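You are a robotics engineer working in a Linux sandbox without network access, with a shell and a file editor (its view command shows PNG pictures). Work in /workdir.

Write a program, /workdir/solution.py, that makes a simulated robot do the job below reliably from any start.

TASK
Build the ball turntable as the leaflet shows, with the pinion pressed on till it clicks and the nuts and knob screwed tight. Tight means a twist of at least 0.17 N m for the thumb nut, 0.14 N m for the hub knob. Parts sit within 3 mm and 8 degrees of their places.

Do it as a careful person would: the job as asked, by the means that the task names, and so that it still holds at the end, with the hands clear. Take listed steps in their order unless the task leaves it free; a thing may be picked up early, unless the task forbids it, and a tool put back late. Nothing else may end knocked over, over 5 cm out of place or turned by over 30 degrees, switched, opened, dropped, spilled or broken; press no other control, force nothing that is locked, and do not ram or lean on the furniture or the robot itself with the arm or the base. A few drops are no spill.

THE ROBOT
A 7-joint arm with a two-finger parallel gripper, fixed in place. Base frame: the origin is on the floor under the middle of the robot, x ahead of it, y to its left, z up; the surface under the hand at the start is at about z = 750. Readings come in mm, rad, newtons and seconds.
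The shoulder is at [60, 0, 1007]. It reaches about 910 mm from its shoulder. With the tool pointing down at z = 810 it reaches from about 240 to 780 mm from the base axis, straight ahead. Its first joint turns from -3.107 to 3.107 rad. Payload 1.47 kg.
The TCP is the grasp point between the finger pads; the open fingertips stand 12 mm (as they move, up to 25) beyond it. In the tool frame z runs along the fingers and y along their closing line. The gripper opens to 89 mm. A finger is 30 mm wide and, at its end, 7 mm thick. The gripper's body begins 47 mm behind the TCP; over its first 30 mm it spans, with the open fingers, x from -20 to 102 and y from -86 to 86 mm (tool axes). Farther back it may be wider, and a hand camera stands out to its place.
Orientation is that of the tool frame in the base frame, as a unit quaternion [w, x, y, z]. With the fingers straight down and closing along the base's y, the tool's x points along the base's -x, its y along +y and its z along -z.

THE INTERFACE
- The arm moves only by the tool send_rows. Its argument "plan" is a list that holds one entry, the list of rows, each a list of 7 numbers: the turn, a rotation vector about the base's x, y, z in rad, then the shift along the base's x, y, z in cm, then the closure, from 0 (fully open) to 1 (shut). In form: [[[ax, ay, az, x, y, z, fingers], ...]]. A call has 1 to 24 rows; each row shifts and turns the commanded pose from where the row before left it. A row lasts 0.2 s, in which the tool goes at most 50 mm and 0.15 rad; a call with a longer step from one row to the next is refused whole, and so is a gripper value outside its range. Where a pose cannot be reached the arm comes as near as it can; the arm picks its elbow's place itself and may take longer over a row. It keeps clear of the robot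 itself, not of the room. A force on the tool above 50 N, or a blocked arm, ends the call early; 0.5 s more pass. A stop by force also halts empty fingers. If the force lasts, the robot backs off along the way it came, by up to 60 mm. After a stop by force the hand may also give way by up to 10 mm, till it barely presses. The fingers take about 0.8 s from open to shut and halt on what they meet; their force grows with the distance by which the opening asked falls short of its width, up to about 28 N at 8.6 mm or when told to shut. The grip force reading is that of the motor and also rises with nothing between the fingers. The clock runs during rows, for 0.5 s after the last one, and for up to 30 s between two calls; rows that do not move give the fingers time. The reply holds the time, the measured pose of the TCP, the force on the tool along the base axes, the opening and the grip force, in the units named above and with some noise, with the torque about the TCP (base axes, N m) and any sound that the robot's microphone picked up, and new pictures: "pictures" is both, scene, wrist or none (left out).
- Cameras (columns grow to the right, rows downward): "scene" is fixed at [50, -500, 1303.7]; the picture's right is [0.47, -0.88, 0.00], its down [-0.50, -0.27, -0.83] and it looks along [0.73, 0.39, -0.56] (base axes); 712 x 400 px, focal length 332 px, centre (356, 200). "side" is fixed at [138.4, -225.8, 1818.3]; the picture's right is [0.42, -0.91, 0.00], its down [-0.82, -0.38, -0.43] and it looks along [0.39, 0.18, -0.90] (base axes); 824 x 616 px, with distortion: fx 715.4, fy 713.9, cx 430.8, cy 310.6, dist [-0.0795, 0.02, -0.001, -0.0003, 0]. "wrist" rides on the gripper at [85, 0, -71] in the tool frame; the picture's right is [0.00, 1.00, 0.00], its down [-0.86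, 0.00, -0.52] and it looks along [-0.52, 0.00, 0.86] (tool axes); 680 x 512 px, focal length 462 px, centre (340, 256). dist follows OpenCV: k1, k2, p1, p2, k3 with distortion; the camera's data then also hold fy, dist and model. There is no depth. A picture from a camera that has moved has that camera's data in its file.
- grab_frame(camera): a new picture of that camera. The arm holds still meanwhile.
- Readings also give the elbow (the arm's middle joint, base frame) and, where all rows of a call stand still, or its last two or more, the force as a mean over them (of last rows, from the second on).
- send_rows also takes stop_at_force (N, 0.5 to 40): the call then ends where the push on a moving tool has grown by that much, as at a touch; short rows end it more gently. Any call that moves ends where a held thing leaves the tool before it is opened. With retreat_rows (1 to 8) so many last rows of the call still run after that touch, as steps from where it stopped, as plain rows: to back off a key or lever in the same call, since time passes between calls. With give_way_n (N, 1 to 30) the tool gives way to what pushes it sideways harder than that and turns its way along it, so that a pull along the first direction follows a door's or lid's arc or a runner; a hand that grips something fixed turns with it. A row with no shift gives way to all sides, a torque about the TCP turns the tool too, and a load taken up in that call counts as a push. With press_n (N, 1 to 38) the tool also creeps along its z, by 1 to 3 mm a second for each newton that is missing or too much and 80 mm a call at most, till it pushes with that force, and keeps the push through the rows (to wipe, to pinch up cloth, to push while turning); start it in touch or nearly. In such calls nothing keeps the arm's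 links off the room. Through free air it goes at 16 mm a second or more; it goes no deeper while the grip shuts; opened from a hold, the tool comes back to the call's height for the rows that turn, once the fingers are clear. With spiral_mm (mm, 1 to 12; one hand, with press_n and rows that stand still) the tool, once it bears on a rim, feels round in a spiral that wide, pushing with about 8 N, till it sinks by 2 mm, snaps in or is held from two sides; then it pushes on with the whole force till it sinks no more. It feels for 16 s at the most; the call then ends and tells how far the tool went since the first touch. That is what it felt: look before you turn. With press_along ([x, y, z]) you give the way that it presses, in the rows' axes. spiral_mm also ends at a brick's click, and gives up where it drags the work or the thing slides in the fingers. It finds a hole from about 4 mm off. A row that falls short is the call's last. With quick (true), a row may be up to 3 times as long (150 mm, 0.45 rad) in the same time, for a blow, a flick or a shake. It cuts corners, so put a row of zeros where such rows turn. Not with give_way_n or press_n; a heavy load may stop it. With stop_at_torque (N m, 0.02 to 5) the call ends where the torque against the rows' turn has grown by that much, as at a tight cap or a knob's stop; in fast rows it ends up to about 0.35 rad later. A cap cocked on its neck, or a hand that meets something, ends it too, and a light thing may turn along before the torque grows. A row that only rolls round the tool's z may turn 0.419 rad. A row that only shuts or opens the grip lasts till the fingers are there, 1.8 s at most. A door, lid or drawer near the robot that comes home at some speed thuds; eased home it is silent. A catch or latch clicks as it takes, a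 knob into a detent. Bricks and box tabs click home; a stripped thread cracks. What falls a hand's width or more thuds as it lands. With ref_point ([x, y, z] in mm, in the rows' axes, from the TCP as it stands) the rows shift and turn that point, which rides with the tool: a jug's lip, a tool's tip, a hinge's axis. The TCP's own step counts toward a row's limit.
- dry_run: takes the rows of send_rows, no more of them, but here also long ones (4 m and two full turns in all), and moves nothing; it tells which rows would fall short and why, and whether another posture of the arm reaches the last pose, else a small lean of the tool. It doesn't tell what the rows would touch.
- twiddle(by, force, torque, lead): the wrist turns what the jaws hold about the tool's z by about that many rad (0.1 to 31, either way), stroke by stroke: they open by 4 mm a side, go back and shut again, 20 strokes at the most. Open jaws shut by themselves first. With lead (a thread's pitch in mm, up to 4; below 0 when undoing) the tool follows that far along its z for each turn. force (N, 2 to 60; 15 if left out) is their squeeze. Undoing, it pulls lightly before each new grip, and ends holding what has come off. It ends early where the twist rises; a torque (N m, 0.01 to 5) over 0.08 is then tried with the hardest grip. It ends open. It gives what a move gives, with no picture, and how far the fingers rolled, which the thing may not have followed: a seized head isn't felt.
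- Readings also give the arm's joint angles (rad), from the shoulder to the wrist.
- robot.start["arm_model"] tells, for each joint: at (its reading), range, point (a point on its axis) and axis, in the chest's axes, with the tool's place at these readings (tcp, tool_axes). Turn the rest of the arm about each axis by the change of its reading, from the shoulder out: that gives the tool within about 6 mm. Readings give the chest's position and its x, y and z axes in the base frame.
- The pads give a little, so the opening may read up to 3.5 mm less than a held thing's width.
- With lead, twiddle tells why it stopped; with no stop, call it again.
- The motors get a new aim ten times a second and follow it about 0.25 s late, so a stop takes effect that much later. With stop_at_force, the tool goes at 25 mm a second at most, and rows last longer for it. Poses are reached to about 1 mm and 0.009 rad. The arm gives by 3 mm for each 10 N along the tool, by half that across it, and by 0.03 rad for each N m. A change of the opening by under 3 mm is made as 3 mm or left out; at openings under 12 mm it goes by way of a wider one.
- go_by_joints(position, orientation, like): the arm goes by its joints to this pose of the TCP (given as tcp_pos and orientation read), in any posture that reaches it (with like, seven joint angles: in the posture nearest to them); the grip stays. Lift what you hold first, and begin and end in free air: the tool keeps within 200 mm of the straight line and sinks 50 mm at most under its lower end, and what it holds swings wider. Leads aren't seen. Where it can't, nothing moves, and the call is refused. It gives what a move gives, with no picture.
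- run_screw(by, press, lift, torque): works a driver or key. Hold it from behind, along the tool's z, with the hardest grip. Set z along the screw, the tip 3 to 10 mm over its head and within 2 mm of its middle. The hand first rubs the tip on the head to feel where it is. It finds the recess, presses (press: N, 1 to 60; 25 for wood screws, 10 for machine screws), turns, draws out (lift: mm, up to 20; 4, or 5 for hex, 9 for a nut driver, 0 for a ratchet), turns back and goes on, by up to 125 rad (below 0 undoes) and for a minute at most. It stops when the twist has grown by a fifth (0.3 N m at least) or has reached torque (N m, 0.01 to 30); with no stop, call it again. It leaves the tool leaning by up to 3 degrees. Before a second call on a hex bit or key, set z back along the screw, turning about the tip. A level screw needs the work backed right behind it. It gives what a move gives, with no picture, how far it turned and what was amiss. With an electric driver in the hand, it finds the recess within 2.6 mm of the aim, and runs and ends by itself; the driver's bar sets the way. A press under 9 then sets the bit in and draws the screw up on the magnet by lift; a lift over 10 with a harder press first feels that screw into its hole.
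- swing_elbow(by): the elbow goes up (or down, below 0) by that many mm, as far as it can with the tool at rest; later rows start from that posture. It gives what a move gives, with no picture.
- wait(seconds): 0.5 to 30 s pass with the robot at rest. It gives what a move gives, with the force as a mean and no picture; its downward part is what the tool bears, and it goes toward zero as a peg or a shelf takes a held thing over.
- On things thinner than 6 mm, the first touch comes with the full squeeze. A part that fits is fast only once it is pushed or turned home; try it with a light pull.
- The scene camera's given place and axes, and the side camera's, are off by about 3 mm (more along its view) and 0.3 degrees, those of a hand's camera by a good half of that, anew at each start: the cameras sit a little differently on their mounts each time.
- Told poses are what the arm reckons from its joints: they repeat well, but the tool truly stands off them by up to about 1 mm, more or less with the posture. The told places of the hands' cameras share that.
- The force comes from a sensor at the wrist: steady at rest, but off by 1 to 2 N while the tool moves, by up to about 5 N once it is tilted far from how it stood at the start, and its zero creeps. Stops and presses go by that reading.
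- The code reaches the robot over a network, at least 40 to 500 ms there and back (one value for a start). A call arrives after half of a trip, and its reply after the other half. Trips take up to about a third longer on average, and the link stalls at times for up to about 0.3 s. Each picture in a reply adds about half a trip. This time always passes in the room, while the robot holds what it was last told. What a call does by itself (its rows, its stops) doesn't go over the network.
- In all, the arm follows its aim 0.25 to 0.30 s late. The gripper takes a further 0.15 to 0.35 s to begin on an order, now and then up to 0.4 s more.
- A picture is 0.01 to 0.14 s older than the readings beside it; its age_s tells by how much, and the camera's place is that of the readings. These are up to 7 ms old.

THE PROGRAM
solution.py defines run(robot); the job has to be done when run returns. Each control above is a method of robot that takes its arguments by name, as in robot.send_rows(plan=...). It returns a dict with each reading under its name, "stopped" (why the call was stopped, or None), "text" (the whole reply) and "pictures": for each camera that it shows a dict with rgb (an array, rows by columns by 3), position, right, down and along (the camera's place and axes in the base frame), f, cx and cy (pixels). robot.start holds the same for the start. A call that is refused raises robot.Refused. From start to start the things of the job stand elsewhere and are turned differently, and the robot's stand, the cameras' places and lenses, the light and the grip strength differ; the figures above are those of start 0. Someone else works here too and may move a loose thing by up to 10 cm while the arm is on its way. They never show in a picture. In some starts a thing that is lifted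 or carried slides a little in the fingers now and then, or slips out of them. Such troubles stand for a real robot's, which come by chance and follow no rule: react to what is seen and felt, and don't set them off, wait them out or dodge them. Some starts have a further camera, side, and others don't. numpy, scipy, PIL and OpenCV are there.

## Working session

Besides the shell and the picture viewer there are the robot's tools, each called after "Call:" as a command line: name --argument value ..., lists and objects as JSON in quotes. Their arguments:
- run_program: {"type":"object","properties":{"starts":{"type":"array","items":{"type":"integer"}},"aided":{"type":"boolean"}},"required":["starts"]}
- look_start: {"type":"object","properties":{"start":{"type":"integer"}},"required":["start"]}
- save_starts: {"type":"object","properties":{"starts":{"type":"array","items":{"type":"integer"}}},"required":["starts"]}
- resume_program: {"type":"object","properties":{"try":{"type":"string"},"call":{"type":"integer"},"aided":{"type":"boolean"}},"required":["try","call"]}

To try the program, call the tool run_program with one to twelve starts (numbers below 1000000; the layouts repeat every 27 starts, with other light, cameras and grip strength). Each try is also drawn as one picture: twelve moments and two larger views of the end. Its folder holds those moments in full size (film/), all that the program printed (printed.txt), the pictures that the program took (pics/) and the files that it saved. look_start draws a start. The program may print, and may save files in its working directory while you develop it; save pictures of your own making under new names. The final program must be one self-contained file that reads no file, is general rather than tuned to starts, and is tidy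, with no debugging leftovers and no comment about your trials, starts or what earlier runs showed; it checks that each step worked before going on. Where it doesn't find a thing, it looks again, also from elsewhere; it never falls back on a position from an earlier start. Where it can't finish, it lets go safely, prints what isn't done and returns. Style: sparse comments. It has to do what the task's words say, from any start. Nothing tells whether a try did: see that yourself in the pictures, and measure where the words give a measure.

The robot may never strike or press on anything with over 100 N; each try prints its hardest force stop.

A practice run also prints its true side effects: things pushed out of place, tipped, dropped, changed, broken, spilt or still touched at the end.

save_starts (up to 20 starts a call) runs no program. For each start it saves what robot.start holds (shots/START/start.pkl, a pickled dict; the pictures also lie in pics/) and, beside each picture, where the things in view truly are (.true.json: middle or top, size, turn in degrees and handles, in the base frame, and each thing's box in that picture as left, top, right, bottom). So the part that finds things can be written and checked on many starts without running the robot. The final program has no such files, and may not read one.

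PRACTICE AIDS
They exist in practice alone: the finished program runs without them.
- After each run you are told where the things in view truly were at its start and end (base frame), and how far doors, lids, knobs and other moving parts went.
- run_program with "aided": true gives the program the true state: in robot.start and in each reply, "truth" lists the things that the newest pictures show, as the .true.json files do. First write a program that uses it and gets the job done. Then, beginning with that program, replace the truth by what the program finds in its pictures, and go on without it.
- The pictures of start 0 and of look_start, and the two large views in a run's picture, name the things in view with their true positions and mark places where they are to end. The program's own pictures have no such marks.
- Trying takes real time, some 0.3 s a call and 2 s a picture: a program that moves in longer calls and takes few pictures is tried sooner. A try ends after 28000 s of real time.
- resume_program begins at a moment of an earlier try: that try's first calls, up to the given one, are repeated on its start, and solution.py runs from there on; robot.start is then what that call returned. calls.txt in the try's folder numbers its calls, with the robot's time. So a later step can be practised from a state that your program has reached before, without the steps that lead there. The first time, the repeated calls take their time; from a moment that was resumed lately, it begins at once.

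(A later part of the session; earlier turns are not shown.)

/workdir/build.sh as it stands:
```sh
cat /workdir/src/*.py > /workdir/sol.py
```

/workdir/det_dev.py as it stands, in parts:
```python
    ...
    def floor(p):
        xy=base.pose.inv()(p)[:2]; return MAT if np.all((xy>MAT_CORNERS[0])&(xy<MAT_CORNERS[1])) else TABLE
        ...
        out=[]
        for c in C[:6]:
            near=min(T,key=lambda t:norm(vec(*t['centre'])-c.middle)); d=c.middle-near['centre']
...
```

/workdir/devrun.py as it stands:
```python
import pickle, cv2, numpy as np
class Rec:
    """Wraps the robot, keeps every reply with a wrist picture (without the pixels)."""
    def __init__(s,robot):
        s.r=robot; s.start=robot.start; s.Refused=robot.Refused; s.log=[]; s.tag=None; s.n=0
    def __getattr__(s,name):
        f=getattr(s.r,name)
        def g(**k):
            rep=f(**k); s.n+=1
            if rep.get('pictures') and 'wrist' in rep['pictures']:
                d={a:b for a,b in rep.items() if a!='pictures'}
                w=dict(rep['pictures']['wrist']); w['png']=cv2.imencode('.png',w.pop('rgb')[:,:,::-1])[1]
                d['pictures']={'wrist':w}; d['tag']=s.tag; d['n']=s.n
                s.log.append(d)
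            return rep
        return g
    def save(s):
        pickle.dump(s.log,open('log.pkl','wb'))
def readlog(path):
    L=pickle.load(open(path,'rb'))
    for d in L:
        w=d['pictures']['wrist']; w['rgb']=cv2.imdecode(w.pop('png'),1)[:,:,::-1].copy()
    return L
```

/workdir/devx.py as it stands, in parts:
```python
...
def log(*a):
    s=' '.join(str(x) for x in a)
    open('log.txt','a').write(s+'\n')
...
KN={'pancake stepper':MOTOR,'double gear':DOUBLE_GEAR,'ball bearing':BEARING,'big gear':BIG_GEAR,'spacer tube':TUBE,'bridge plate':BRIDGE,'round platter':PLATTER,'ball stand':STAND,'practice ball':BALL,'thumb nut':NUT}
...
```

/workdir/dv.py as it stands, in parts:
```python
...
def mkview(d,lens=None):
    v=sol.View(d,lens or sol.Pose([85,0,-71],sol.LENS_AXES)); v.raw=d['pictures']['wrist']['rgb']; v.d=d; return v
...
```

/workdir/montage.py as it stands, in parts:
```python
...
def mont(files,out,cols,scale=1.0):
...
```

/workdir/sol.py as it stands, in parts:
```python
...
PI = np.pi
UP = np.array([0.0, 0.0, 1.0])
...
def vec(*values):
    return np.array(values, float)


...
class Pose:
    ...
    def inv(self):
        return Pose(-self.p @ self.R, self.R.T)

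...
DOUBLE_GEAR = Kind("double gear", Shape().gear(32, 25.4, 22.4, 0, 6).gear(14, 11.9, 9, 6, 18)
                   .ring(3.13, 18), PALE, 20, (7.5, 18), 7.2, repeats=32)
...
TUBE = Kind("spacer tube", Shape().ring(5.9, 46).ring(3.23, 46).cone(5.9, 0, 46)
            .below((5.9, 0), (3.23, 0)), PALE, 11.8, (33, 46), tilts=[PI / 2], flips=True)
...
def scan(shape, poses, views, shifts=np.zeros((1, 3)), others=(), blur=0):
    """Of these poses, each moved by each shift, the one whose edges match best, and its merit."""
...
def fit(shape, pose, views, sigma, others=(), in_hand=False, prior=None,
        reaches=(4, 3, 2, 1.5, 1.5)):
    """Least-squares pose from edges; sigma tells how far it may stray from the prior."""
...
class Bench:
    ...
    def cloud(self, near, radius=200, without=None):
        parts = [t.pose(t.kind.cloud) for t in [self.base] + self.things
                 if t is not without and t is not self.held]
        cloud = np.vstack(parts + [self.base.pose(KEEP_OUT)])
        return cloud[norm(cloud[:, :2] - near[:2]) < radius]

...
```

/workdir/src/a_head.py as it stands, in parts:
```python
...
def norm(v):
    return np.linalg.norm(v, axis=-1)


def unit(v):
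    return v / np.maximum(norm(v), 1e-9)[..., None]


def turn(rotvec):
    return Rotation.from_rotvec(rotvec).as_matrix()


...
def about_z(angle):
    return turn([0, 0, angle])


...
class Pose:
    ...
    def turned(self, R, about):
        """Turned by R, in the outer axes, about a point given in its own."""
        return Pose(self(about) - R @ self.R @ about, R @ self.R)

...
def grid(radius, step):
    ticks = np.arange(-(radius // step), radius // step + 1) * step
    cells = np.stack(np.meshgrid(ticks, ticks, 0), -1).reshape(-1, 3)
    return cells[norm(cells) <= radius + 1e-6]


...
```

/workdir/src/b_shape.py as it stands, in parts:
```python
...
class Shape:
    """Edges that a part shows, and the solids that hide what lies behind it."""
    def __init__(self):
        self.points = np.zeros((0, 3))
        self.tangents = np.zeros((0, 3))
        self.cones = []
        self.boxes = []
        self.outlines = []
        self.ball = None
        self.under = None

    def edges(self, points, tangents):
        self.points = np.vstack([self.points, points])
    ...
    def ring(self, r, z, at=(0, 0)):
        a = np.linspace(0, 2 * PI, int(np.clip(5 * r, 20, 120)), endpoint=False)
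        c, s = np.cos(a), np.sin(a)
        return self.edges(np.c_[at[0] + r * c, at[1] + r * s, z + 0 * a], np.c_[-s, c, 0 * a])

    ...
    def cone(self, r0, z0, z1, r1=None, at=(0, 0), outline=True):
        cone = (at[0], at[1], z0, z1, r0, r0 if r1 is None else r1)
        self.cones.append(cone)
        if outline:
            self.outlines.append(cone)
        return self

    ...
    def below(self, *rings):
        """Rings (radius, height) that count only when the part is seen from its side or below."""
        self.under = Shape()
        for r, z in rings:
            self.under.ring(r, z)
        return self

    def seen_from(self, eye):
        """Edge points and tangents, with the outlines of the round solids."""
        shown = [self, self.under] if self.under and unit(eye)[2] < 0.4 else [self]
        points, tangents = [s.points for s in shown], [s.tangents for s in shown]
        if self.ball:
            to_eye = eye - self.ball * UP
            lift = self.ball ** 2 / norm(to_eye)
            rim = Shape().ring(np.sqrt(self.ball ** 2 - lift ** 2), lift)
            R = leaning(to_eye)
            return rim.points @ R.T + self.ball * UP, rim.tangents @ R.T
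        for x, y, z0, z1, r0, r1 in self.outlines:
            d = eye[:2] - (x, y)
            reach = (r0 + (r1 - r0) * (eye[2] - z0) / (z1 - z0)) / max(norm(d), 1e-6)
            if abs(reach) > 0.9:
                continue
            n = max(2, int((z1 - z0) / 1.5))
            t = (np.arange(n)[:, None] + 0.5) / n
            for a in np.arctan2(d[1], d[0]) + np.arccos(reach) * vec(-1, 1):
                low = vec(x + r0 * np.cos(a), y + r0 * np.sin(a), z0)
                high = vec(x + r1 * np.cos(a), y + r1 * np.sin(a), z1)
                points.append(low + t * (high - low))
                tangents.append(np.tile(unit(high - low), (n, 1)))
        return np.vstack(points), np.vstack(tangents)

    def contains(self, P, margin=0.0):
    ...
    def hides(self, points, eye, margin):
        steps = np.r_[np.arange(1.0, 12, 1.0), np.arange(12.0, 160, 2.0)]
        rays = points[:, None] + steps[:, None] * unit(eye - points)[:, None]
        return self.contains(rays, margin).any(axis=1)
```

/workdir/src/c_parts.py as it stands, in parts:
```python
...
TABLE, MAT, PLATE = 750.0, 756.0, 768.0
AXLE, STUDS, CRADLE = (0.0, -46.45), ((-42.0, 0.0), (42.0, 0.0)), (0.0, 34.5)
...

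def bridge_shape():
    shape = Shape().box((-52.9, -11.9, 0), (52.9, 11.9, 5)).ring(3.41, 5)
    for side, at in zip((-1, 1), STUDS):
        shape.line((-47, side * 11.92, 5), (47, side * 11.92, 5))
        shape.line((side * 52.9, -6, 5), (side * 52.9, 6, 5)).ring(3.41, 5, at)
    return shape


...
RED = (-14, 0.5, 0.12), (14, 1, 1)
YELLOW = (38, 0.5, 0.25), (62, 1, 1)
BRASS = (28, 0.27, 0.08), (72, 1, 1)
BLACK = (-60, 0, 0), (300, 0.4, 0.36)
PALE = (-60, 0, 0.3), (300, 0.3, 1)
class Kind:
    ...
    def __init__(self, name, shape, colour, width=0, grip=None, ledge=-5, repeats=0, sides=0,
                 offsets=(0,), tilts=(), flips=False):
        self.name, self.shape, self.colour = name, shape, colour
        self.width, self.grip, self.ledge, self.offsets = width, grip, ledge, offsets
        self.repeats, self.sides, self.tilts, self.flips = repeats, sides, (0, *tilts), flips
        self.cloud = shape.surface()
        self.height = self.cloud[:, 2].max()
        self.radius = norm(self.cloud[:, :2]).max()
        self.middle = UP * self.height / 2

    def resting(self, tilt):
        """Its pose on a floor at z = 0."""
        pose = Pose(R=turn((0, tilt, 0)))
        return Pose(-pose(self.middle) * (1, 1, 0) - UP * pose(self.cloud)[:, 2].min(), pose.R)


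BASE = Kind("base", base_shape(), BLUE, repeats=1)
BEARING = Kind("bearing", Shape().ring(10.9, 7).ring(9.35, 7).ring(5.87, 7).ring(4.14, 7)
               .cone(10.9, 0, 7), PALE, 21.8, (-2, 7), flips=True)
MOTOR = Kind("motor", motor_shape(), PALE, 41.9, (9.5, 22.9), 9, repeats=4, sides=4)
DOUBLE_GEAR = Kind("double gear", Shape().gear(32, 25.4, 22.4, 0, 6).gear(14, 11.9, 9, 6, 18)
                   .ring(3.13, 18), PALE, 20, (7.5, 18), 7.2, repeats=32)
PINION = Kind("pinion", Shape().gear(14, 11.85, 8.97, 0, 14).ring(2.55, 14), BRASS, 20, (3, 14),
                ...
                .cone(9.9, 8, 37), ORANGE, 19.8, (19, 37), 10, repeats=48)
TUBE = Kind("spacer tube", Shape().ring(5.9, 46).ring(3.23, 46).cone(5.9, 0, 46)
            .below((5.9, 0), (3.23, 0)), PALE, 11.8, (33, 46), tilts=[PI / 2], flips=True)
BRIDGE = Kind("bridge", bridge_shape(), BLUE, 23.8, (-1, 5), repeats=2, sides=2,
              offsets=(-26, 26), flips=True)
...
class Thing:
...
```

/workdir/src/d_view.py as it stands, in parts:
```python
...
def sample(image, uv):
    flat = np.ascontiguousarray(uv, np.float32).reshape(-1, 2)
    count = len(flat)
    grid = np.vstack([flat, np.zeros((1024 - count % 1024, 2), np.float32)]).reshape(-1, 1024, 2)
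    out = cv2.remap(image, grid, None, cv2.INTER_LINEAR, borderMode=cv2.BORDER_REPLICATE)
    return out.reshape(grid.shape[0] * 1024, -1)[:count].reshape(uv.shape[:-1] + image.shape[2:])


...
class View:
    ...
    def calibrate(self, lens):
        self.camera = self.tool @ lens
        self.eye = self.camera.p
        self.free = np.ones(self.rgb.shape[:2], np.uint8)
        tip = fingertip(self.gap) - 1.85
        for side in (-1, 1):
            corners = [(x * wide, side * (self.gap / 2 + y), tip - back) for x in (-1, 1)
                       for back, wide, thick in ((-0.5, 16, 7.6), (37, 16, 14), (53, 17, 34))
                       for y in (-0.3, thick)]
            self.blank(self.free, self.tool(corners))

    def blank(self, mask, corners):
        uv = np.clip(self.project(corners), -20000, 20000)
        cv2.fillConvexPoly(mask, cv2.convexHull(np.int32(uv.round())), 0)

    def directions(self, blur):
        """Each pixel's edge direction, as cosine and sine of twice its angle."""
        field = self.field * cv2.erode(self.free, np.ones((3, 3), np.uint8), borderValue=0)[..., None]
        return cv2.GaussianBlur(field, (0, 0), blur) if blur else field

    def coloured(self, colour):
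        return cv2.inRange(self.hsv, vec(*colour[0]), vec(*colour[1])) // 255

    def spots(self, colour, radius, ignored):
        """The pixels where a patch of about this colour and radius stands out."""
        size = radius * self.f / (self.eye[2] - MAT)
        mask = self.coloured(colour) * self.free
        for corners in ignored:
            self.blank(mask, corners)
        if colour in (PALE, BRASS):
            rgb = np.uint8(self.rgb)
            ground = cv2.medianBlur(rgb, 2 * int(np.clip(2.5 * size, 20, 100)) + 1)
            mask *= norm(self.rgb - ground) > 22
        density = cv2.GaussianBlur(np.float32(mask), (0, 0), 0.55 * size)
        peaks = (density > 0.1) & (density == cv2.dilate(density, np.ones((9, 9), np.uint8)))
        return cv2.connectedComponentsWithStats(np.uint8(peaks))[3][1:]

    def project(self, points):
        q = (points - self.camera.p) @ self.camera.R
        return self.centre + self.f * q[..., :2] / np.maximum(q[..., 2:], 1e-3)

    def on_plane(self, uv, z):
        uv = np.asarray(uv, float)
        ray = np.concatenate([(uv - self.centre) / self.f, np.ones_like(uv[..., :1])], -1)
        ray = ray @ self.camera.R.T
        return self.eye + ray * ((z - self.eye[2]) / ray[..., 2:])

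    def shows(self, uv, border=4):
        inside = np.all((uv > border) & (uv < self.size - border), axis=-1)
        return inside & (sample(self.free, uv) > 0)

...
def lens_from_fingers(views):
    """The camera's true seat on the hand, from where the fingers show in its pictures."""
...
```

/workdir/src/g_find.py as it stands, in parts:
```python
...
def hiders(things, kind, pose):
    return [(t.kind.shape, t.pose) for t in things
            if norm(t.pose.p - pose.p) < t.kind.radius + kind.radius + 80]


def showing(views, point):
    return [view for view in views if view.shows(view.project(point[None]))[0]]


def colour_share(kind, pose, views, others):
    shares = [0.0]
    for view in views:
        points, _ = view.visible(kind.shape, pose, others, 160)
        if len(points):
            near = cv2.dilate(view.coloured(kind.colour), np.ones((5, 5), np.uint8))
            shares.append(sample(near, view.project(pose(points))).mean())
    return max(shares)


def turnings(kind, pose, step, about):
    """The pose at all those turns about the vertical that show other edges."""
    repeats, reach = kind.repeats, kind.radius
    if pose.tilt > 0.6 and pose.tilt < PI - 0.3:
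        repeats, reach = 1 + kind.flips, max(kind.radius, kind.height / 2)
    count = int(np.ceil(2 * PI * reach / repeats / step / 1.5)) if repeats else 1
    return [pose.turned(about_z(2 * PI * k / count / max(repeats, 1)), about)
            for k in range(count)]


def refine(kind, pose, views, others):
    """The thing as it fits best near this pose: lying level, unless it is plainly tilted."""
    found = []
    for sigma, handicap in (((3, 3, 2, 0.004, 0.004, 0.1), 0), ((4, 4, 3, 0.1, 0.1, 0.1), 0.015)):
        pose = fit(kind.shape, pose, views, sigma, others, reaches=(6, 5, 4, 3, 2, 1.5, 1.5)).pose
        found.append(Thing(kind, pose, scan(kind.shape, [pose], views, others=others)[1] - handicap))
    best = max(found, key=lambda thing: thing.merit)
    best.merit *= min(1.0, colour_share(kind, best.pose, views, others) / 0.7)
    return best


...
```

View /workdir/pics/m.jpg

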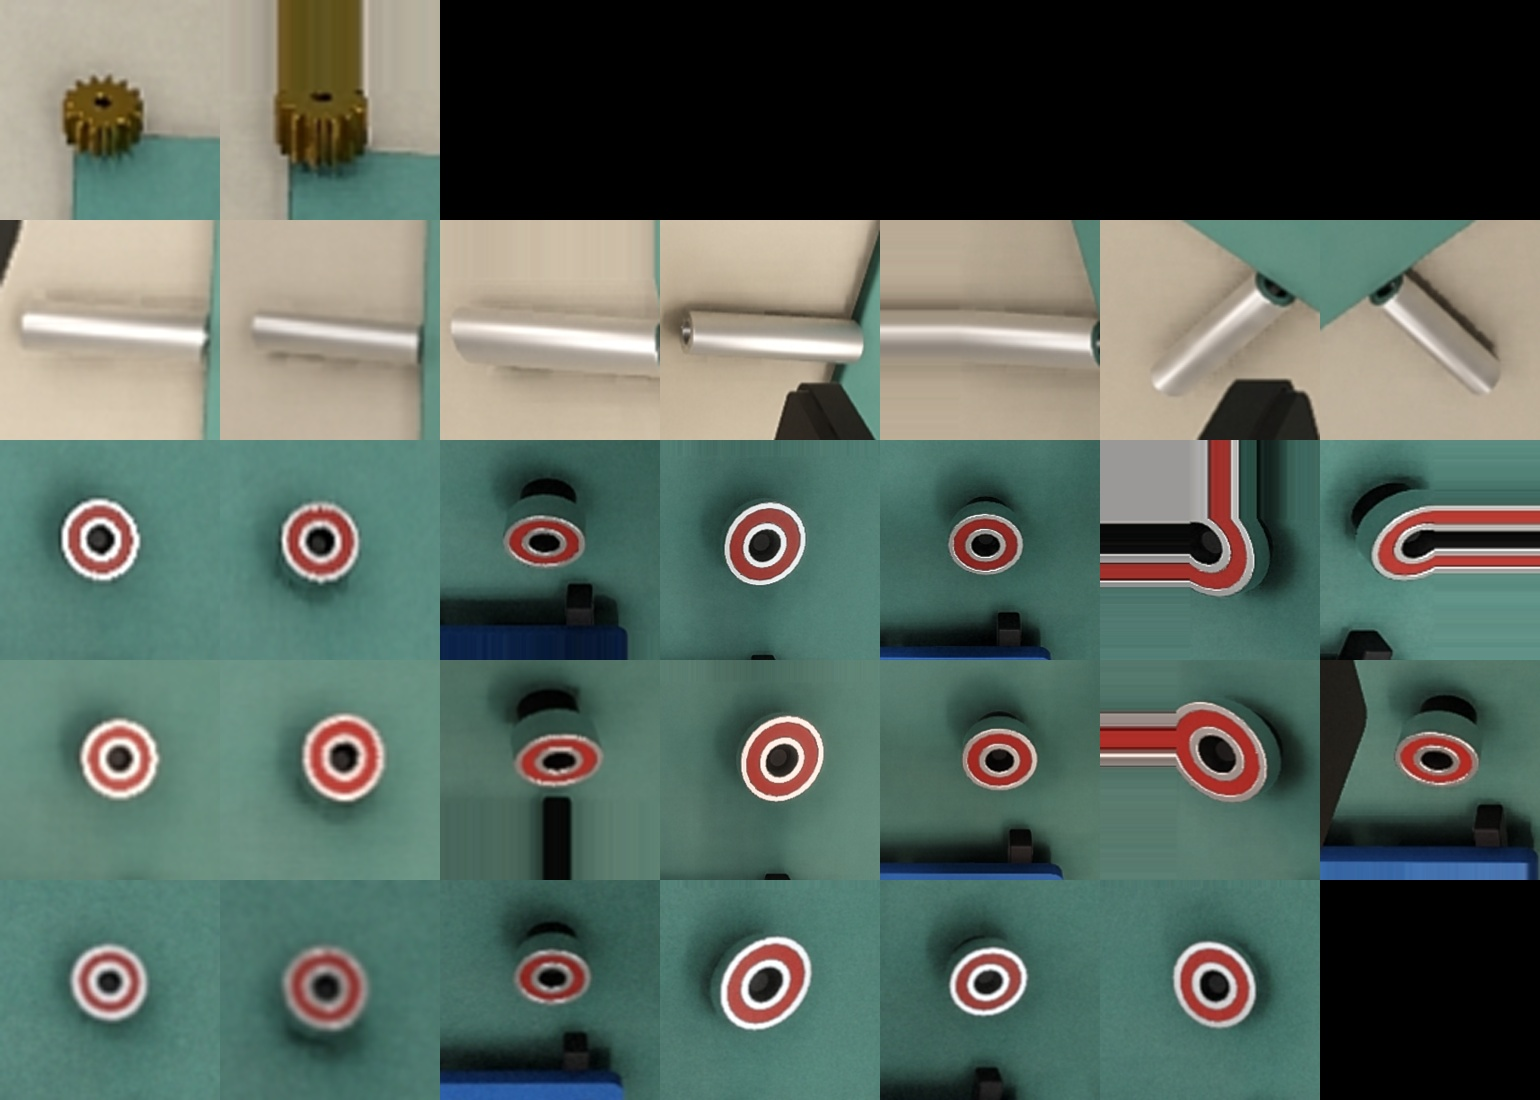

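```bash
cd /workdir && cat > ed.py <<'E'
def sub(path,a,b,cnt=1):
    path='/workdir/src/'+path
    s=open(path).read(); assert a in s,(path,a); open(path,'w').write(s.replace(a,b,cnt))
def cut(path,a,b,new):
    path='/workdir/src/'+path
    s=open(path).read(); i=s.index(a); j=s.index(b,i) if b else len(s); open(path,'w').write(s[:i]+new+s[j:])
E
python3 - <<'E'
import sys; sys.path.insert(0,'/workdir')
from ed import *
cut('d_view.py','    def directions(','    def project(','''    def directions(self, blur):
        """Each pixel's edge direction, as cosine and sine of twice its angle."""
        if blur not in self.cache:
            free = cv2.erode(self.free, np.ones((3, 3), np.uint8), borderValue=0)
            self.cache[blur] = cv2.GaussianBlur(self.field * free[..., None], (0, 0), blur + 0.01)
        return self.cache[blur]

    def coloured(self, colour):
        """Where the picture has this colour; one like the table's also has to stand out."""
        if colour not in self.cache:
            mask = cv2.inRange(self.hsv, vec(*colour[0]), vec(*colour[1])) // 255 * self.free
            if colour in (PALE, BRASS):
                size = int(min(50 * self.f / (self.eye[2] - MAT), 110))
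                mask *= norm(self.rgb - cv2.medianBlur(np.uint8(self.rgb), 2 * size + 1)) > 20
            self.cache[colour] = mask
        return self.cache[colour]

    def spots(self, colour, radius, ignored):
        """The middles of the patches that have this colour and about this radius."""
        mask = self.coloured(colour).copy()
        for corners in ignored:
            self.blank(mask, corners)
        size = radius * self.f / (self.eye[2] - MAT)
        density = cv2.GaussianBlur(np.float32(mask), (0, 0), 0.55 * size)
        peaks = (density > 0.12) & (density == cv2.dilate(density, np.ones((11, 11), np.uint8)))
        return cv2.connectedComponentsWithStats(np.uint8(peaks))[3][1:]

''')
sub('d_view.py','''        self.eye = self.camera.p
''','''        self.eye = self.camera.p
        self.cache = {}
''')
sub('c_parts.py','''.cone(10.9, 0, 7), PALE, 21.8''','''.cone(10.9, 0, 7), SEAL, 21.8''')
sub('c_parts.py','''YELLOW =''','''SEAL = (-20, 0.2, 0.2), (18, 1, 1)
YELLOW =''')
sub('c_parts.py','''        self.name, self.shape, self.colour = name, shape, colour
''','''        self.name, self.shape, self.colour, self.share = name, shape, colour, share
''')
sub('c_parts.py','''offsets=(0,), tilts=(), flips=False):''','''offsets=(0,), tilts=(), flips=False, share=0.8):''')
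sub('c_parts.py','''SEAL, 21.8, (-2, 7), flips=True)''','''SEAL, 21.8, (-2, 7), flips=True, share=0.3)''')
sub('c_parts.py','''BLUE, repeats=1)''','''BLUE, repeats=1, share=0.01)''')
sub('c_parts.py','''9, repeats=4, sides=4)''','''9, repeats=4, sides=4, share=0.2)''')
sub('c_parts.py','''7.2, repeats=32)''','''7.2, repeats=32, share=0.2)''')
sub('c_parts.py','''tilts=[PI / 2], flips=True)''','''tilts=[PI / 2], flips=True,
            share=0.5)''')
cut('g_find.py','def colour_share(','def turnings(','''def colour_share(kind, pose, views, others):
    """How much of the part's upper side has its colour, against what is usual."""
    points = kind.cloud[::1 + len(kind.cloud) // 400]
    points = points[~kind.shape.hides(points, pose.inv()(pose.p + 1e4 * UP), 0.2 * 0)]
    points = pose(points[~kind.shape.contains(points + pose.R[2], 0.3)])
    shares = [0.0]
    for view in views:
        seen = view.shows(view.project(points))
        for shape, where in others:
            seen &= ~shape.hides(where.inv()(points), where.inv()(view.eye), 0)
        if seen.mean() > 0.3:
            shares.append(sample(view.coloured(kind.colour), view.project(points[seen])).mean())
    return min(max(shares) / kind.share, 1.0)


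''')
sub('g_find.py','''    points = points[~kind.shape.hides(points, pose.inv()(pose.p + 1e4 * UP), 0.2 * 0)]
    points = pose(points[~kind.shape.contains(points + pose.R[2], 0.3)])
''','''    points = pose(points[~kind.shape.hides(points, 1e4 * pose.R[2], 0.2)])
''')
cut('g_find.py','def refine(',None,'''def scan_step(kind):
    return 1.0 if kind.repeats > 4 else float(np.clip(kind.radius / 14, 1, 3))


def refine(kind, pose, views, others):
    """The thing as it fits best near this pose: lying level, unless it is plainly tilted."""
    def fitted(start, slack, handicap):
        sigma = (3, 3, 2, slack, slack, 0.1)
        pose = fit(kind.shape, start, views, sigma, others, reaches=(5, 4, 3, 2, 1.5, 1.5)).pose
        merit = scan(kind.shape, [pose], views, others=others)[1] - handicap
        return Thing(kind, pose, merit * colour_share(kind, pose, views, others) ** 2)

    found = [fitted(pose, 0.004, 0)]
    found.append(fitted(found[0].pose, 0.1, 0.015))
    if 0.05 < found[-1].merit < 0.45 and pose.tilt < 0.4 and kind.radius < 40:
        top = UP * kind.shape.points[:, 2].mean() if len(kind.shape.points) else kind.middle
        turns = turnings(kind, pose, 1, top) if kind.repeats > 4 else [pose]
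        poses = [p.turned(turn(0.28 * about_z(a)[0]), top)
                 for p in turns for a in np.arange(8) * PI / 4]
        tilted, _ = scan(kind.shape, poses, views[-1:], grid(4, 1), others)
        found.append(fitted(tilted, 0.1, 0.03))
    return max(found, key=lambda thing: thing.merit)


def glimpses(kind, view, floor, known, ignored):
    """Rough poses that match this one picture, each with its merit and its spot."""
    radius, step = 28 if kind is BASE else kind.radius, scan_step(kind)
    for tilt in kind.tilts:
        rest = kind.resting(tilt)
        mark = kind.shape.seen_from(rest.inv()(1e4 * UP))[0].mean(axis=0)
        mark = vec(*CRADLE, 7) if kind is BASE else mark
        for uv in view.spots(kind.colour, max(radius, 10 * tilt), ignored):
            z = rest(mark)[2]
            spot = view.on_plane(uv, z + floor(view.on_plane(uv, MAT + z)))
            pose = Pose(spot - rest.R @ mark, rest.R)
            others = hiders(known, kind, pose)
            shifts = grid(0.35 * radius + 4 + 8 * (tilt > 0), step)
            pose, merit = scan(kind.shape, turnings(kind, pose, step, mark), [view], shifts,
                               others, 0.6 * step)
            yield merit * colour_share(kind, pose, [view], others) ** 2, pose, pose(mark), view


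def candidates(kind, views, floor, known=(), ignored=(), most=7):
    """Things of this kind that the views may show, the likeliest first."""
    found, rays = [], []
    rough = [g for view in views for g in glimpses(kind, view, floor, known, ignored)]
    for merit, pose, spot, view in sorted(rough, key=lambda glimpse: -glimpse[0]):
        if merit < 0.06 or len(found) == most:
            break
        if any(norm(spot - other) < 0.3 * kind.radius + 8 for other in rays):
            continue
        rays.append(spot)
        others = hiders(known, kind, pose)
        seen = [v for v in showing(views, spot) if v is not view] + [view]
        if len(seen) > 1:
            ray = (view.eye - spot) / (view.eye - spot)[2]
            pose, _ = scan(kind.shape, [pose], seen, np.arange(-8, 14, 1.5)[:, None] * ray, others, 1)
        found.append(refine(kind, pose, seen, others))
    return sorted(found, key=lambda thing: -thing.merit)
''')
E
sh build.sh; (python3 det_dev.py 8 3 0 > /tmp/o1 &  python3 det_dev.py 21 20 2 >/tmp/o2; wait); cat /tmp/o1 /tmp/o2
```

```text
== 8 base [-11.35 183.56   3.65] 105.1 [0.09, 0.08, 0.08, 0.07] 5s
bearing     0s n7 0.31( stand) 0.31( stand) 0.24([-246 -201]) 0.21( stand) 0.20([-272 -182]) 0.14([-283 -163])
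motor       3s n7 0.24([-409 -181]) 0.17(e gear) 0.12([-228   46]) 0.12([-232 -145]) 0.07([-814  277]) 0.05([-791  396])
double gear 2s n7 0.41*1,0,t0/0 0.19([-285 -228]) 0.19([ 37 143]) 0.16([-189 -268]) 0.13([-269 -125]) 0.13([ 156 -273])
pinion      1s n7 0.59([ 37 143]) 0.25(mb nut) 0.24(mb nut) 0.12([-62 -83]) 0.11([-60 -71]) 0.11([-13 -99])
big gear    0s n1 0.46*1,0,t0/0
spacer tube 28s n7 0.46([-396 -174]L) 0.46*4,3,t87/90 0.37([-490  -87]) 0.32([-268    7]L) 0.32([-241  106]L) 0.27([-103 -227])
bridge      0s n2 0.13([-361   23]) 0.10(latter)
thumb nut   0s n7 0.82*1,0,t0/0 0.82*1,1,t0/0 0.42([-453 -162]) 0.39([-448 -102]) 0.35([-403 -112]) 0.32(e ball)
platter     1s n2 0.60*1,-1,t0/0 0.13([-356   17])
knob        0s n7 0.67([-276  -43]) 0.50([-445  200]) 0.39([-377  181]) 0.38([-309  164]) 0.26([-371 -120]) 0.25([-383 -165])
ball stand  0s n4 0.70*1,-0,t0/0 0.70*0,-0,t0/0 0.61*3,-4,t11/12 0.17( stand)
ball        0s n3 0.81*0,-0,t0/0 0.80*1,-0,t0/12 0.68*0,-2,t0/0
== 3 base [193.36 -76.53  14.45] -28.9 [0.16, 0.13, 0.12, 0.09] 6s
bearing     0s n7 0.79*1,-1,t0/0 0.32( stand) 0.27( stand) 0.27([-62 187]) 0.22( stand) 0.19([-58 226])
motor       3s n7 0.54*4,-4,t0/0 0.20(earing) 0.18(e gear) 0.15([-232  433]) 0.14(e ball) 0.13([-506   21])
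double gear 2s n7 0.21([ 33 154]) 0.13([-227  430]) 0.12([-55 340]) 0.11([   1 -135]) 0.09([-275  -26]) 0.09([ 430 -447])
pinion      1s n7 0.43([-511   21]) 0.23(mb nut) 0.22(mb nut) 0.09([-236  139]) 0.07([-220  135]) 0.07([-49 200])
big gear    0s n2 0.29*1,0,t0/0 0.07([  94 -409])
spacer tube 22s n7 0.66*0,0,t0/0 0.64*1,-1,t0/0 0.43(tepperL) 0.43([41 98]L) 0.43([67 -4]L) 0.25(earing)
bridge      1s n3 0.75*1,-0,t0/0 0.18(latter) 0.01([ -46 -202])
thumb nut   0s n7 0.81*1,0,t0/0 0.80*1,0,t0/0 0.39([-512   21]) 0.26(e ball) 0.25(e ball) 0.24(e ball)
platter     1s n1 0.54*0,-2,t0/0
knob        1s n7 0.62([-83 -40]) 0.62([-139 -331]) 0.58([-174 -268]) 0.32([-84 167]) 0.30([ 0 99]) 0.26([-99 208])
ball stand  0s n3 0.67*0,-0,t0/0 0.67*1,-1,t0/0 0.53*2,1,t6/10
ball        0s n3 0.78*1,0,t0/0 0.67*1,-1,t0/0 0.64*1,-3,t0/0
== 0 base [0.04 1.92 0.26] -0.0 [0.63, 0.15, 0.1, 0.06] 6s
bearing     0s n7 0.85*1,2,t0/0 0.31( stand) 0.30( stand) 0.29([108 625]) 0.29( stand) 0.27([151 625])
motor       3s n7 0.60*4,2,t0/0 0.26(earing) 0.23([  16 -735]) 0.16([208 422]) 0.14(e ball) 0.10([  2 -48])
double gear 1s n7 0.64*1,1,t0/0 0.26([-114  217]) 0.18([-133 -755]) 0.13([-186 -670]) 0.11([205 404]) 0.08([134 -12])
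pinion      1s n7 0.69([-114  217]) 0.24(mb nut) 0.22(mb nut) 0.11([ 57 155]) 0.10([ 85 146]) 0.10(g gear)
big gear    0s n2 0.50*1,2,t0/0 0.09([  63 -757])
spacer tube 20s n7 0.65*1,-0,t0/0 0.55(earing) 0.50*1,-0,t0/0 0.33(tepperL) 0.25([-34 -94]L) 0.11([38  7])
bridge      1s n4 0.77*1,1,t0/0 0.18([  60 -156]) 0.16([  76 -237]) 0.14(latter)
thumb nut   0s n7 0.81*2,2,t0/0 0.81*1,1,t0/0 0.26(e ball) 0.22(e ball) 0.22(e ball) 0.19([-114  217])
platter     1s n3 0.54*2,-0,t1/0 0.21([  84 -239]) 0.13([  35 -161])
knob        1s n7 0.72([ -88 -229]) 0.66([102 -71]) 0.53([ -87 -156]) 0.46([ -87 -297]) 0.30([ -4 -48]) 0.18([ 204 -725])
ball stand  0s n3 0.67*2,-0,t0/0 0.66*1,-2,t0/0 0.66*1,-1,t0/0
ball        0s n3 0.80*1,0,t0/0 0.75*1,-1,t0/0 0.68*0,-4,t0/0
== 21 base [-4.05  1.94  8.01] 2.7 [0.41, 0.22, 0.07, 0.05] 6s
bearing     0s n7 0.85*2,0,t0/0 0.34( stand) 0.28([182 609]) 0.27( stand) 0.25([139 611]) 0.15( stand)
motor       3s n7 0.61*2,1,t9/10 0.15(e ball) 0.13([ 143 -185]) 0.12(earing) 0.07([-62 363]) 0.00([-37 -78])
double gear 1s n7 0.55*2,1,t0/0 0.12([-272 -658]) 0.10([-209 -195]) 0.10([252 609]) 0.10([ 127 -187]) 0.08([-223 -207])
pinion      1s n6 0.19(mb nut) 0.19(mb nut) 0.14([-94 356]) 0.11(g gear) 0.10([ 70 128]) 0.09([ 87 174])
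big gear    0s n1 0.54*2,-0,t0/0
spacer tube 15s n7 0.67*1,1,t5/0 0.54*2,-1,t0/0 0.44([-60 352]L) 0.39(tepperL) 0.38([-404 -316]L) 0.32(tepperL)
bridge      1s n2 0.78*2,0,t0/0 0.18(latter)
thumb nut   0s n7 0.74*2,1,t0/0 0.74*2,0,t0/0 0.48([-94 354]) 0.30(e ball) 0.27(e ball) 0.27(e ball)
platter     1s n1 0.56*2,-2,t0/0
knob        1s n7 0.68([ 97 -91]) 0.59([ -99 -294]) 0.54([ -96 -223]) 0.36([ -92 -152]) 0.20([-168 -650]) 0.12([-160 -549])
ball stand  0s n3 0.69*2,-1,t0/0 0.68*2,-1,t0/0 0.55*1,-2,t9/16
ball        0s n3 0.77*2,-0,t0/0 0.72*2,-2,t0/0 0.71*2,-2,t0/154
== 20 base [ 235.34 -210.48   12.1 ] -9.5 [0.15, 0.08, 0.05] 5s
bearing     0s n7 0.84*1,0,t0/0 0.33( stand) 0.32([-14 198]) 0.29( stand) 0.29([-23 165]) 0.25([-238 -402])
motor       3s n7 0.63*4,1,t7/9 0.23(earing) 0.15([-75 197]) 0.14([-134  620]) 0.09([-50  97]) 0.09([-332 -525])
double gear 1s n7 0.53*1,-0,t0/0 0.19([-461  344]) 0.12([-326  163]) 0.12([-126  660]) 0.10([-432  544]) 0.09([-116  699])
pinion      1s n7 0.58([-461  344]) 0.23(mb nut) 0.21(mb nut) 0.10([-191  353]) 0.09([-248  116]) 0.08([-222  326])
big gear    0s n1 0.50*1,1,t0/0
spacer tube 28s n7 0.55*1,-0,t0/0 0.40([-314  245]L) 0.36(tepperL) 0.31([-224  241]L) 0.28([-215  206]L) 0.28([-326  225]L)
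bridge      1s n3 0.77*1,-0,t0/0 0.12(latter) 0.06(latter)
thumb nut   0s n7 0.76*2,-1,t0/0 0.74*2,-1,t0/0 0.35([-461  344]) 0.28(e ball) 0.27(e ball) 0.25(e ball)
platter     1s n1 0.56*1,-0,t0/0
knob        1s n7 0.65([-150  115]) 0.61([-316  -68]) 0.33([-326    0]) 0.29([-304 -138]) 0.22([-58 217]) 0.20([-67 191])
ball stand  0s n3 0.68*1,-0,t0/0 0.67*1,0,t0/0 0.65*2,-2,t0/0
ball        0s n3 0.81*1,1,t0/0 0.78*1,-0,t0/0 0.71*0,-2,t0/0
== 2 base [-0.79  1.07 -0.83] -0.1 [0.66, 0.16, 0.16, 0.07] 6s
bearing     0s n7 0.86*1,0,t0/0 0.33( stand) 0.33( stand) 0.26([107 626]) 0.26([149 626]) 0.15( stand)
motor       3s n7 0.52*4,-2,t5/12 0.25([  19 -735]) 0.23(earing) 0.16(e ball) 0.14(e ball) 0.12([-215  207])
double gear 1s n7 0.60*1,-0,t0/0 0.16([-223  213]) 0.16([-184 -672]) 0.15([-142 -754]) 0.12([198 406]) 0.12([  30 -760])
pinion      1s n7 0.56([-223  213]) 0.24(mb nut) 0.23(mb nut) 0.11([ 54 162]) 0.10([ 61 131]) 0.09([ 96 170])
big gear    0s n1 0.57*1,0,t0/0
spacer tube 18s n7 0.54*1,-1,t0/0 0.48*1,-1,t0/0 0.39([-34  81]L) 0.37(earing) 0.22([-34 -84]L) 0.00([-33 -94]L)
bridge      1s n3 0.77*1,1,t0/0 0.18(latter) 0.17([  65 -241])
thumb nut   1s n7 0.82*1,-0,t0/0 0.82*1,-0,t0/0 0.37([-223  213]) 0.26(e ball) 0.24([316 620]) 0.24(e ball)
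platter     1s n1 0.56*1,-1,t0/0
knob        1s n7 0.68([102 -71]) 0.57([ -88 -297]) 0.51([ -89 -229]) 0.21([-122 -725]) 0.15([-148 -660]) 0.12([ -4 -47])
ball stand  0s n3 0.68*1,-1,t0/0 0.68*1,-1,t0/0 0.58*1,-2,t9/10
ball        0s n3 0.80*1,-0,t0/0 0.69*1,1,t0/0 0.67*2,-2,t0/0
```

```bash
cd /workdir && python3 - <<'E'
import sys; sys.path.insert(0,'/workdir')
from ed import *
sub('c_parts.py','''BLUE, repeats=1, share=0.01)''','''GREY, repeats=1, share=0.5)''')
sub('c_parts.py','''BLACK = (-60, 0, 0), (300, 0.4, 0.36)''','''BLACK = (-60, 0, 0), (300, 0.25, 0.38)
GREY = (-60, 0, 0.2), (300, 0.2, 0.9)''')
sub('d_view.py','''        mask = self.coloured(colour).copy()
        for corners in ignored:
            self.blank(mask, corners)
        size = radius * self.f / (self.eye[2] - MAT)
''','''        size = radius * self.f / (self.eye[2] - MAT)
        mask = cv2.morphologyEx(self.coloured(colour), cv2.MORPH_CLOSE,
                                np.ones((int(size / 4) | 1,) * 2, np.uint8))
        for corners in ignored:
            self.blank(mask, corners)
''')
sub('d_view.py','(density > 0.12)','(density > 0.17)')
sub('g_find.py','''28 if kind is BASE else kind.radius,''','''min(kind.radius, 75),''')
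sub('g_find.py','''        mark = vec(*CRADLE, 7) if kind is BASE else mark
''','')
sub('g_find.py','''        poses = [p.turned(turn(0.28 * about_z(a)[0]), top)
                 for p in turns for a in np.arange(8) * PI / 4]''','''        poses = [p.turned(turn(tilt * about_z(a)[0]), top)
                 for p in turns for tilt in (0.2, 0.4) for a in np.arange(8) * PI / 4]''')
sub('g_find.py','''        found.append(refine(kind, pose, seen, others))
''','''        thing = refine(kind, pose, seen, others)
        cloud = thing.pose(kind.cloud)
        sunk = floor(thing.pose.p) - cloud[:, 2].min() - 6 * (thing.pose.tilt > 0.1)
        thing.merit *= 1 - np.clip((sunk - 3) / 8, 0, 0.7) * (kind is not BASE)
        found.append(thing)
''')
sub('b_shape.py','''        self.under = None
''','''        self.under = None
        self.shiny = False
''')
sub('b_shape.py','''            for a in np.arctan2(d[1], d[0]) + np.arccos(reach) * vec(-1, 1):''','''            sides = vec(-1, -0.4, 0.4, 1) if self.shiny and unit(eye)[2] < 0.5 else vec(-1, 1)
            for a in np.arctan2(d[1], d[0]) + np.arccos(reach) * sides:''')
sub('c_parts.py','''def bridge_shape():''','''def tube_shape():
    """Its mirroring side shows streaks as well as its outline."""
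    shape = Shape().ring(5.9, 46).ring(3.23, 46).cone(5.9, 0, 46).below((5.9, 0), (3.23, 0))
    shape.shiny = True
    return shape


def bridge_shape():''')
sub('c_parts.py','''Shape().ring(5.9, 46).ring(3.23, 46).cone(5.9, 0, 46)
            .below((5.9, 0), (3.23, 0)), PALE, 11.8, (33, 46), tilts=[PI / 2], flips=True,
            share=0.5)''','''tube_shape(), PALE, 11.8, (33, 46), tilts=[PI / 2], flips=True,
            share=0.5)''')
E
sed -i 's/for c in C\[:6\]/for c in C[:{TUBE:5,NUT:3,STAND:4,BALL:4}.get(k,2)]/; s/^        print(f.{k.name:11s}.*/        print(k.name[-6:],*out,end=" | ")/' det_dev.py; echo '    print()' >> det_dev.py
sh build.sh; time (python3 det_dev.py 8 3 0 5 9 12 > /tmp/o1 &  python3 det_dev.py 21 20 2 17 24 26 >/tmp/o2; wait); cat /tmp/o1 /tmp/o2
```

```text
== 8 base [ 0.11  0.   -0.46] -0.2 [0.63, 0.15, 0.12, 0.12] 14s
earing 0.82*1,-1,t0/0 0.34( stand) | motor 0.55*5,-4,t9/9 0.17([101 -71]) | e gear 0.41*1,0,t0/0 0.12([197 410]) | pinion 0.59([-160  182]) 0.25(mb nut) | g gear 0.49*1,0,t0/0 | r tube 0.63([-34  79]L) 0.44([ 202 -266]) 0.40(r tubeL) 0.35([ 54 -77]L) 0.34([ 208 -266]) | bridge 0.77*0,0,t0/0 0.15([  62 -169]) | mb nut 0.82*1,0,t0/0 0.82*1,1,t0/0 0.33(e ball) | latter 0.60*1,-1,t0/0 0.04([  65 -164]) | knob 0.67([102 -71]) 0.10([ -87 -228]) |  stand 0.70*0,-0,t0/0 0.70*0,-0,t0/0 0.61*3,-4,t11/12 0.04( stand) | ball 0.81*0,-0,t0/0 0.80*1,-0,t0/12 0.68*0,-2,t0/0 | 
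== 3 base [-0.68  0.3  -0.61] 0.0 [0.61, 0.16, 0.16, 0.15] 13s
earing 0.79*1,-1,t0/0 0.32( stand) | motor 0.54*4,-4,t0/0 0.19(e gear) | e gear 0.13([136  66]) 0.11([ 132 -197]) | pinion 0.43([-243  189]) 0.23(mb nut) | g gear 0.29*1,0,t0/0 | r tube 0.66*0,0,t0/0 0.64*1,-1,t0/0 0.43([-51 -77]L) 0.35([ 55 -77]L) 0.34([-51   0]) | bridge 0.75*1,-0,t0/0 0.18(latter) | mb nut 0.81*1,0,t0/0 0.80*1,0,t0/0 0.39([-243  190]) | latter 0.54*0,-2,t0/0 | knob 0.62([102 -72]) 0.20([ -5 -49]) |  stand 0.67*0,-0,t0/0 0.67*1,-1,t0/0 0.56*1,-4,t9/10 | ball 0.78*1,0,t0/0 0.67*1,-1,t0/0 0.64*1,-3,t0/0 | 
== 0 base [0.04 1.9  0.28] -0.0 [0.64, 0.19, 0.18, 0.17] 12s
earing 0.85*1,2,t0/0 0.31( stand) | motor 0.60*4,2,t0/0 0.14(e ball) | e gear 0.64*1,1,t0/0 0.18([-114  217]) | pinion 0.68([-114  217]) 0.24(mb nut) | g gear 0.50*1,2,t0/0 | r tube 0.65*1,-0,t0/0 0.55(earing) 0.50*1,-0,t0/0 0.25([-34 -94]L) 0.00([-33  62]L) | bridge 0.77*1,1,t0/0 0.18([  60 -156]) | mb nut 0.81*2,2,t0/0 0.81*1,1,t0/0 0.26(e ball) | latter 0.54*2,-0,t1/0 0.21([  84 -238]) | knob 0.66([102 -71]) 0.26([ -7 -47]) |  stand 0.67*2,-0,t0/0 0.66*1,-2,t0/0 0.66*1,-1,t0/0 | ball 0.80*1,0,t0/0 0.75*1,-1,t0/0 0.62*0,-4,t0/0 | 
== 5 base [ 0.17 -0.98 -0.57] -0.1 [0.66, 0.19, 0.14, 0.13] 13s
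earing 0.85*1,-0,t0/0 0.32( stand) | motor 0.57*3,-0,t0/0 0.14([  91 -735]) | e gear 0.56*1,-1,t0/0 0.13([131  32]) | pinion 0.52([-229  196]) 0.25(mb nut) | g gear 0.39*1,1,t0/0 | r tube 0.58(earing) 0.56*1,-1,t0/0 0.48*2,-0,t0/0 0.41([53 65]L) 0.33([-34  80]L) | bridge 0.78*1,0,t0/0 0.19([  61 -157]) | mb nut 0.82*2,-0,t0/0 0.81*1,2,t0/0 0.26(e ball) | latter 0.55*2,0,t0/0 0.22([  85 -239]) | knob 0.66([103 -72]) 0.07([-24 614]) |  stand 0.68*1,1,t0/0 0.67*1,1,t0/0 0.67*1,1,t0/0 | ball 0.77*2,0,t0/0 0.72*2,1,t0/0 0.72*2,-1,t0/0 | 
== 9 base [ 0.32  0.75 -0.56] -0.0 [0.62, 0.24, 0.16, 0.14] 14s
earing 0.80*1,-0,t0/0 0.34( stand) | motor 0.60*4,-0,t7/10 0.16([201 421]) | e gear 0.51*0,0,t0/0 0.13([217 573]) | pinion 0.55([-177  241]) 0.24(mb nut) | g gear 0.46*1,1,t0/0 | r tube 0.60*0,-1,t2/0 0.47(earing) 0.30([-51   1]) 0.30([-34  84]L) 0.28([-34 -95]L) | bridge 0.77*0,0,t0/0 0.18(latter) | mb nut 0.82*0,1,t0/0 0.81*0,1,t0/0 0.30(e ball) | latter 0.56*1,-0,t0/0 | knob 0.70([102 -71]) 0.07([-61 615]) |  stand 0.67*1,-2,t0/0 0.67*1,-1,t0/0 0.57*1,1,t8/15 | ball 0.80*1,1,t0/0 0.72*2,-3,t0/0 0.67*1,-2,t0/0 | 
== 12 base [-0.15  0.2  -0.43] 0.1 [0.64, 0.24, 0.14, 0.1] 14s
earing 0.85*1,0,t0/0 0.31( stand) | motor 0.59*4,0,t0/0 0.18([202 418]) | e gear 0.45*1,-1,t0/0 0.18([-171  227]) | pinion 0.63([-171  227]) 0.23(mb nut) | g gear 0.50*0,1,t0/0 | r tube 0.53*1,0,t0/0 0.49*1,-1,t0/0 0.34([-51  64]L) 0.26([-34 -95]L) 0.26([-34  83]L) | bridge 0.77*0,0,t0/0 0.09(latter) | mb nut 0.81*0,-0,t0/0 0.81*0,-1,t0/0 0.27(e ball) | latter 0.56*0,0,t0/0 | knob 0.67([102 -72]) 0.17([-121 -712]) |  stand 0.70*0,1,t0/0 0.69*0,0,t0/0 0.54*1,-1,t10/17 | ball 0.80*0,1,t0/0 0.76*1,-1,t0/0 0.68*1,-2,t0/0 | 
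== 21 base [-1.28  2.11 -0.89] -0.0 [0.67, 0.27, 0.17, 0.08] 14s
earing 0.85*2,0,t0/0 0.33( stand) | motor 0.61*2,1,t9/10 0.13([197 421]) | e gear 0.55*2,1,t0/0 0.13([197 411]) | pinion 0.21([-114  347]) 0.19(mb nut) | g gear 0.54*2,-0,t0/0 | r tube 0.67*1,1,t5/0 0.54*2,-1,t0/0 0.31([-34 -96]L) 0.29([-79 348]L) 0.24([-50  64]L) | bridge 0.78*2,0,t0/0 0.18(latter) | mb nut 0.74*2,1,t0/0 0.74*2,0,t0/0 0.30(e ball) | latter 0.56*2,-2,t0/0 | knob 0.68([ 98 -86]) 0.24([ -4 -47]) |  stand 0.69*2,-1,t0/0 0.68*2,-1,t0/0 0.55*1,-2,t9/16 | ball 0.77*2,-0,t0/0 0.72*2,-2,t0/0 0.71*2,-2,t0/154 | 
== 20 base [ 0.88  1.01 -0.42] -0.2 [0.64, 0.29, 0.27, 0.18] 10s
earing 0.84*1,0,t0/0 0.35( stand) | motor 0.63*4,1,t7/9 0.16(e ball) | e gear 0.53*1,0,t0/0 0.13([203 403]) | pinion 0.58([-163  203]) 0.23(mb nut) | g gear 0.50*1,1,t0/0 | r tube 0.55*1,-0,t0/0 0.51*1,0,t0/0 0.32([-34 -96]L) 0.26([ 57 -25]L) 0.18([-52  38]L) | bridge 0.77*1,0,t0/0 0.08(latter) | mb nut 0.76*2,-1,t0/0 0.74*2,-1,t0/0 0.30([-163  204]) | latter 0.56*1,-0,t0/0 | knob 0.65([103 -72]) 0.20([ -88 -229]) |  stand 0.68*1,-0,t0/0 0.67*1,0,t0/0 0.65*2,-2,t0/0 | ball 0.81*1,1,t0/0 0.78*1,-0,t0/0 0.71*0,-2,t0/0 | 
== 2 base [-0.78  1.05 -0.76] -0.1 [0.67, 0.16, 0.14, 0.13] 14s
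earing 0.86*1,0,t0/0 0.34( stand) | motor 0.52*4,-2,t5/12 0.15([  18 -732]) | e gear 0.60*1,-0,t0/0 0.17([  28 -755]) | pinion 0.56([-223  213]) 0.24(mb nut) | g gear 0.57*1,0,t0/0 | r tube 0.54*1,-1,t0/0 0.48*1,-1,t0/0 0.40([53 65]L) 0.37([-34  84]L) 0.33(tepperL) | bridge 0.77*1,1,t0/0 0.18([  66 -242]) | mb nut 0.82*1,-0,t0/0 0.82*1,-0,t0/0 0.30([-223  213]) | latter 0.56*1,-1,t0/0 | knob 0.68([102 -72]) 0.22([-148 -660]) |  stand 0.68*1,-1,t0/0 0.68*1,-1,t0/0 0.58*1,-2,t9/10 | ball 0.80*1,-0,t0/0 0.69*1,1,t0/0 0.67*2,-2,t0/0 | 
== 17 base [-0.06  0.53 -0.14] -0.1 [0.67, 0.26, 0.19, 0.16] 14s
earing 0.85*0,-0,t0/0 0.35( stand) | motor 0.61*3,0,t0/0 0.16([197 419]) | e gear 0.57*0,-1,t0/0 0.15([-232 -672]) | pinion 0.57([-227  292]) 0.20(mb nut) | g gear 0.55*0,0,t0/0 | r tube 0.60*1,-0,t1/0 0.49*0,-1,t0/0 0.47([0 0]) 0.36([-34 -96]L) 0.34([54 64]L) | bridge 0.78*0,-0,t0/0 0.17(latter) | mb nut 0.75*0,1,t0/0 0.75*0,1,t0/0 0.35([-226  291]) | latter 0.57*1,-1,t0/0 | knob 0.65([103 -72]) 0.25([-111 -711]) |  stand 0.72*0,0,t0/0 0.69*0,0,t0/0 0.69*0,0,t0/0 | ball 0.79*0,0,t0/128 0.77*0,-0,t0/0 0.73*0,-0,t0/0 | 
== 24 base [1.04 2.82 0.22] 0.0 [0.63, 0.22, 0.16, 0.11] 14s
earing 0.86*2,1,t0/0 0.35( stand) | motor 0.59*5,1,t0/7 0.15([200 420]) | e gear 0.66*2,1,t0/0 0.13([-134  212]) | pinion 0.60([-134  212]) 0.26(mb nut) | g gear 0.62*2,1,t0/0 | r tube 0.58*2,1,t0/0 0.54*2,1,t0/0 0.26([-34 -96]L) 0.12(earing) 0.00([-33  75]L) | bridge 0.78*2,0,t0/0 0.18(latter) | mb nut 0.82*3,1,t0/0 0.81*3,0,t0/0 0.28([-134  212]) | latter 0.56*3,-1,t0/0 | knob 0.71([102 -72]) 0.07([-21 614]) |  stand 0.69*2,-2,t0/0 0.68*3,-2,t0/0 0.67*2,-3,t0/0 | ball 0.77*2,-0,t0/0 0.70*2,-1,t0/76 0.62*1,-4,t0/0 | 
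== 26 base [0.18 0.07 0.08] -0.2 [0.62, 0.25, 0.12, 0.1] 12s
earing 0.84*0,1,t0/0 0.30( stand) | motor 0.60*3,2,t0/0 0.14(e ball) | e gear 0.54*1,1,t0/0 0.16([-185 -673]) | pinion 0.58([-204  201]) 0.23(mb nut) | g gear 0.48*0,1,t0/0 | r tube 0.50*0,1,t0/0 0.49*0,0,t0/0 0.32([53 64]L) 0.26([-34 -97]L) 0.15(tepperL) | bridge 0.76*0,1,t0/0 0.16(latter) | mb nut 0.81*1,-0,t0/0 0.81*1,0,t0/0 0.32([-203  200]) | latter 0.52*1,-0,t0/0 | knob 0.65([103 -72]) 0.23([-121 -711]) |  stand 0.69*0,1,t0/0 0.67*1,-1,t0/0 0.57*1,-2,t13/15 | ball 0.78*0,-0,t0/0 0.74*1,-1,t0/0 0.66*2,-2,t0/0 | 
real	3m57.640s
user	7m34.607s
sys	0m0.603s
```

```bash
cd /workdir && cat > /tmp/a.py <<'E'
import sys; sys.path.insert(0,'/workdir')
from devx import *
from devrun import readlog
ims=[]
for s,k in ((3,DOUBLE_GEAR),(9,TUBE),(8,TUBE)):
    l=readlog(f'runs/007_start{s}/log.pkl'); T=l[0]['truth']
    print([t for t in T if KN[t['name']] is k])
    vs=[dv.mkview(d) for d in l[:5]]; lens=lens_from_fingers(vs)
    for v in vs: v.calibrate(lens)
    for v in vs[:2] if s!=9 else vs[1:3]:
        im=v.raw[:,:,::-1].copy(); m=v.coloured(PALE)>0; im[m]=im[m]*0.6+np.array([0,0,100])
        for uv in v.spots(PALE,k.radius if s!=8 else 15.7,[]): cv2.circle(im,tuple(int(x) for x in uv),3,(255,0,0),-1)
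        ims.append(im)
dv.mont(ims,'pics/m.jpg',2,0.9)
E
python3 /tmp/a.py
```

```text
[{'name': 'double gear', 'centre': [612.0, 507.0, 765.0], 'size': [47.0, 47.0, 18.0], 'yaw': -139.0, 'tilt': 0, 'foot_top_z': [756.0, 774.0]}]
[{'name': 'spacer tube', 'centre': [496.0, 20.0, 779.0], 'size': [12.0, 12.0, 46.0], 'yaw': 170.0, 'tilt': 0, 'foot_top_z': [756.0, 802.0]}, {'name': 'spacer tube', 'centre': [460.0, 18.0, 779.0], 'size': [12.0, 12.0, 46.0], 'yaw': -66.0, 'tilt': 0, 'foot_top_z': [756.0, 802.0]}]
[{'name': 'spacer tube', 'centre': [435.0, 240.0, 756.0], 'size': [12.0, 12.0, 46.0], 'yaw': 86.0, 'tilt': 90, 'foot_top_z': [748.0, 763.0]}, {'name': 'spacer tube', 'centre': [685.0, 434.0, 779.0], 'size': [12.0, 12.0, 46.0], 'yaw': -90.0, 'tilt': 0, 'foot_top_z': [756.0, 802.0]}]
```

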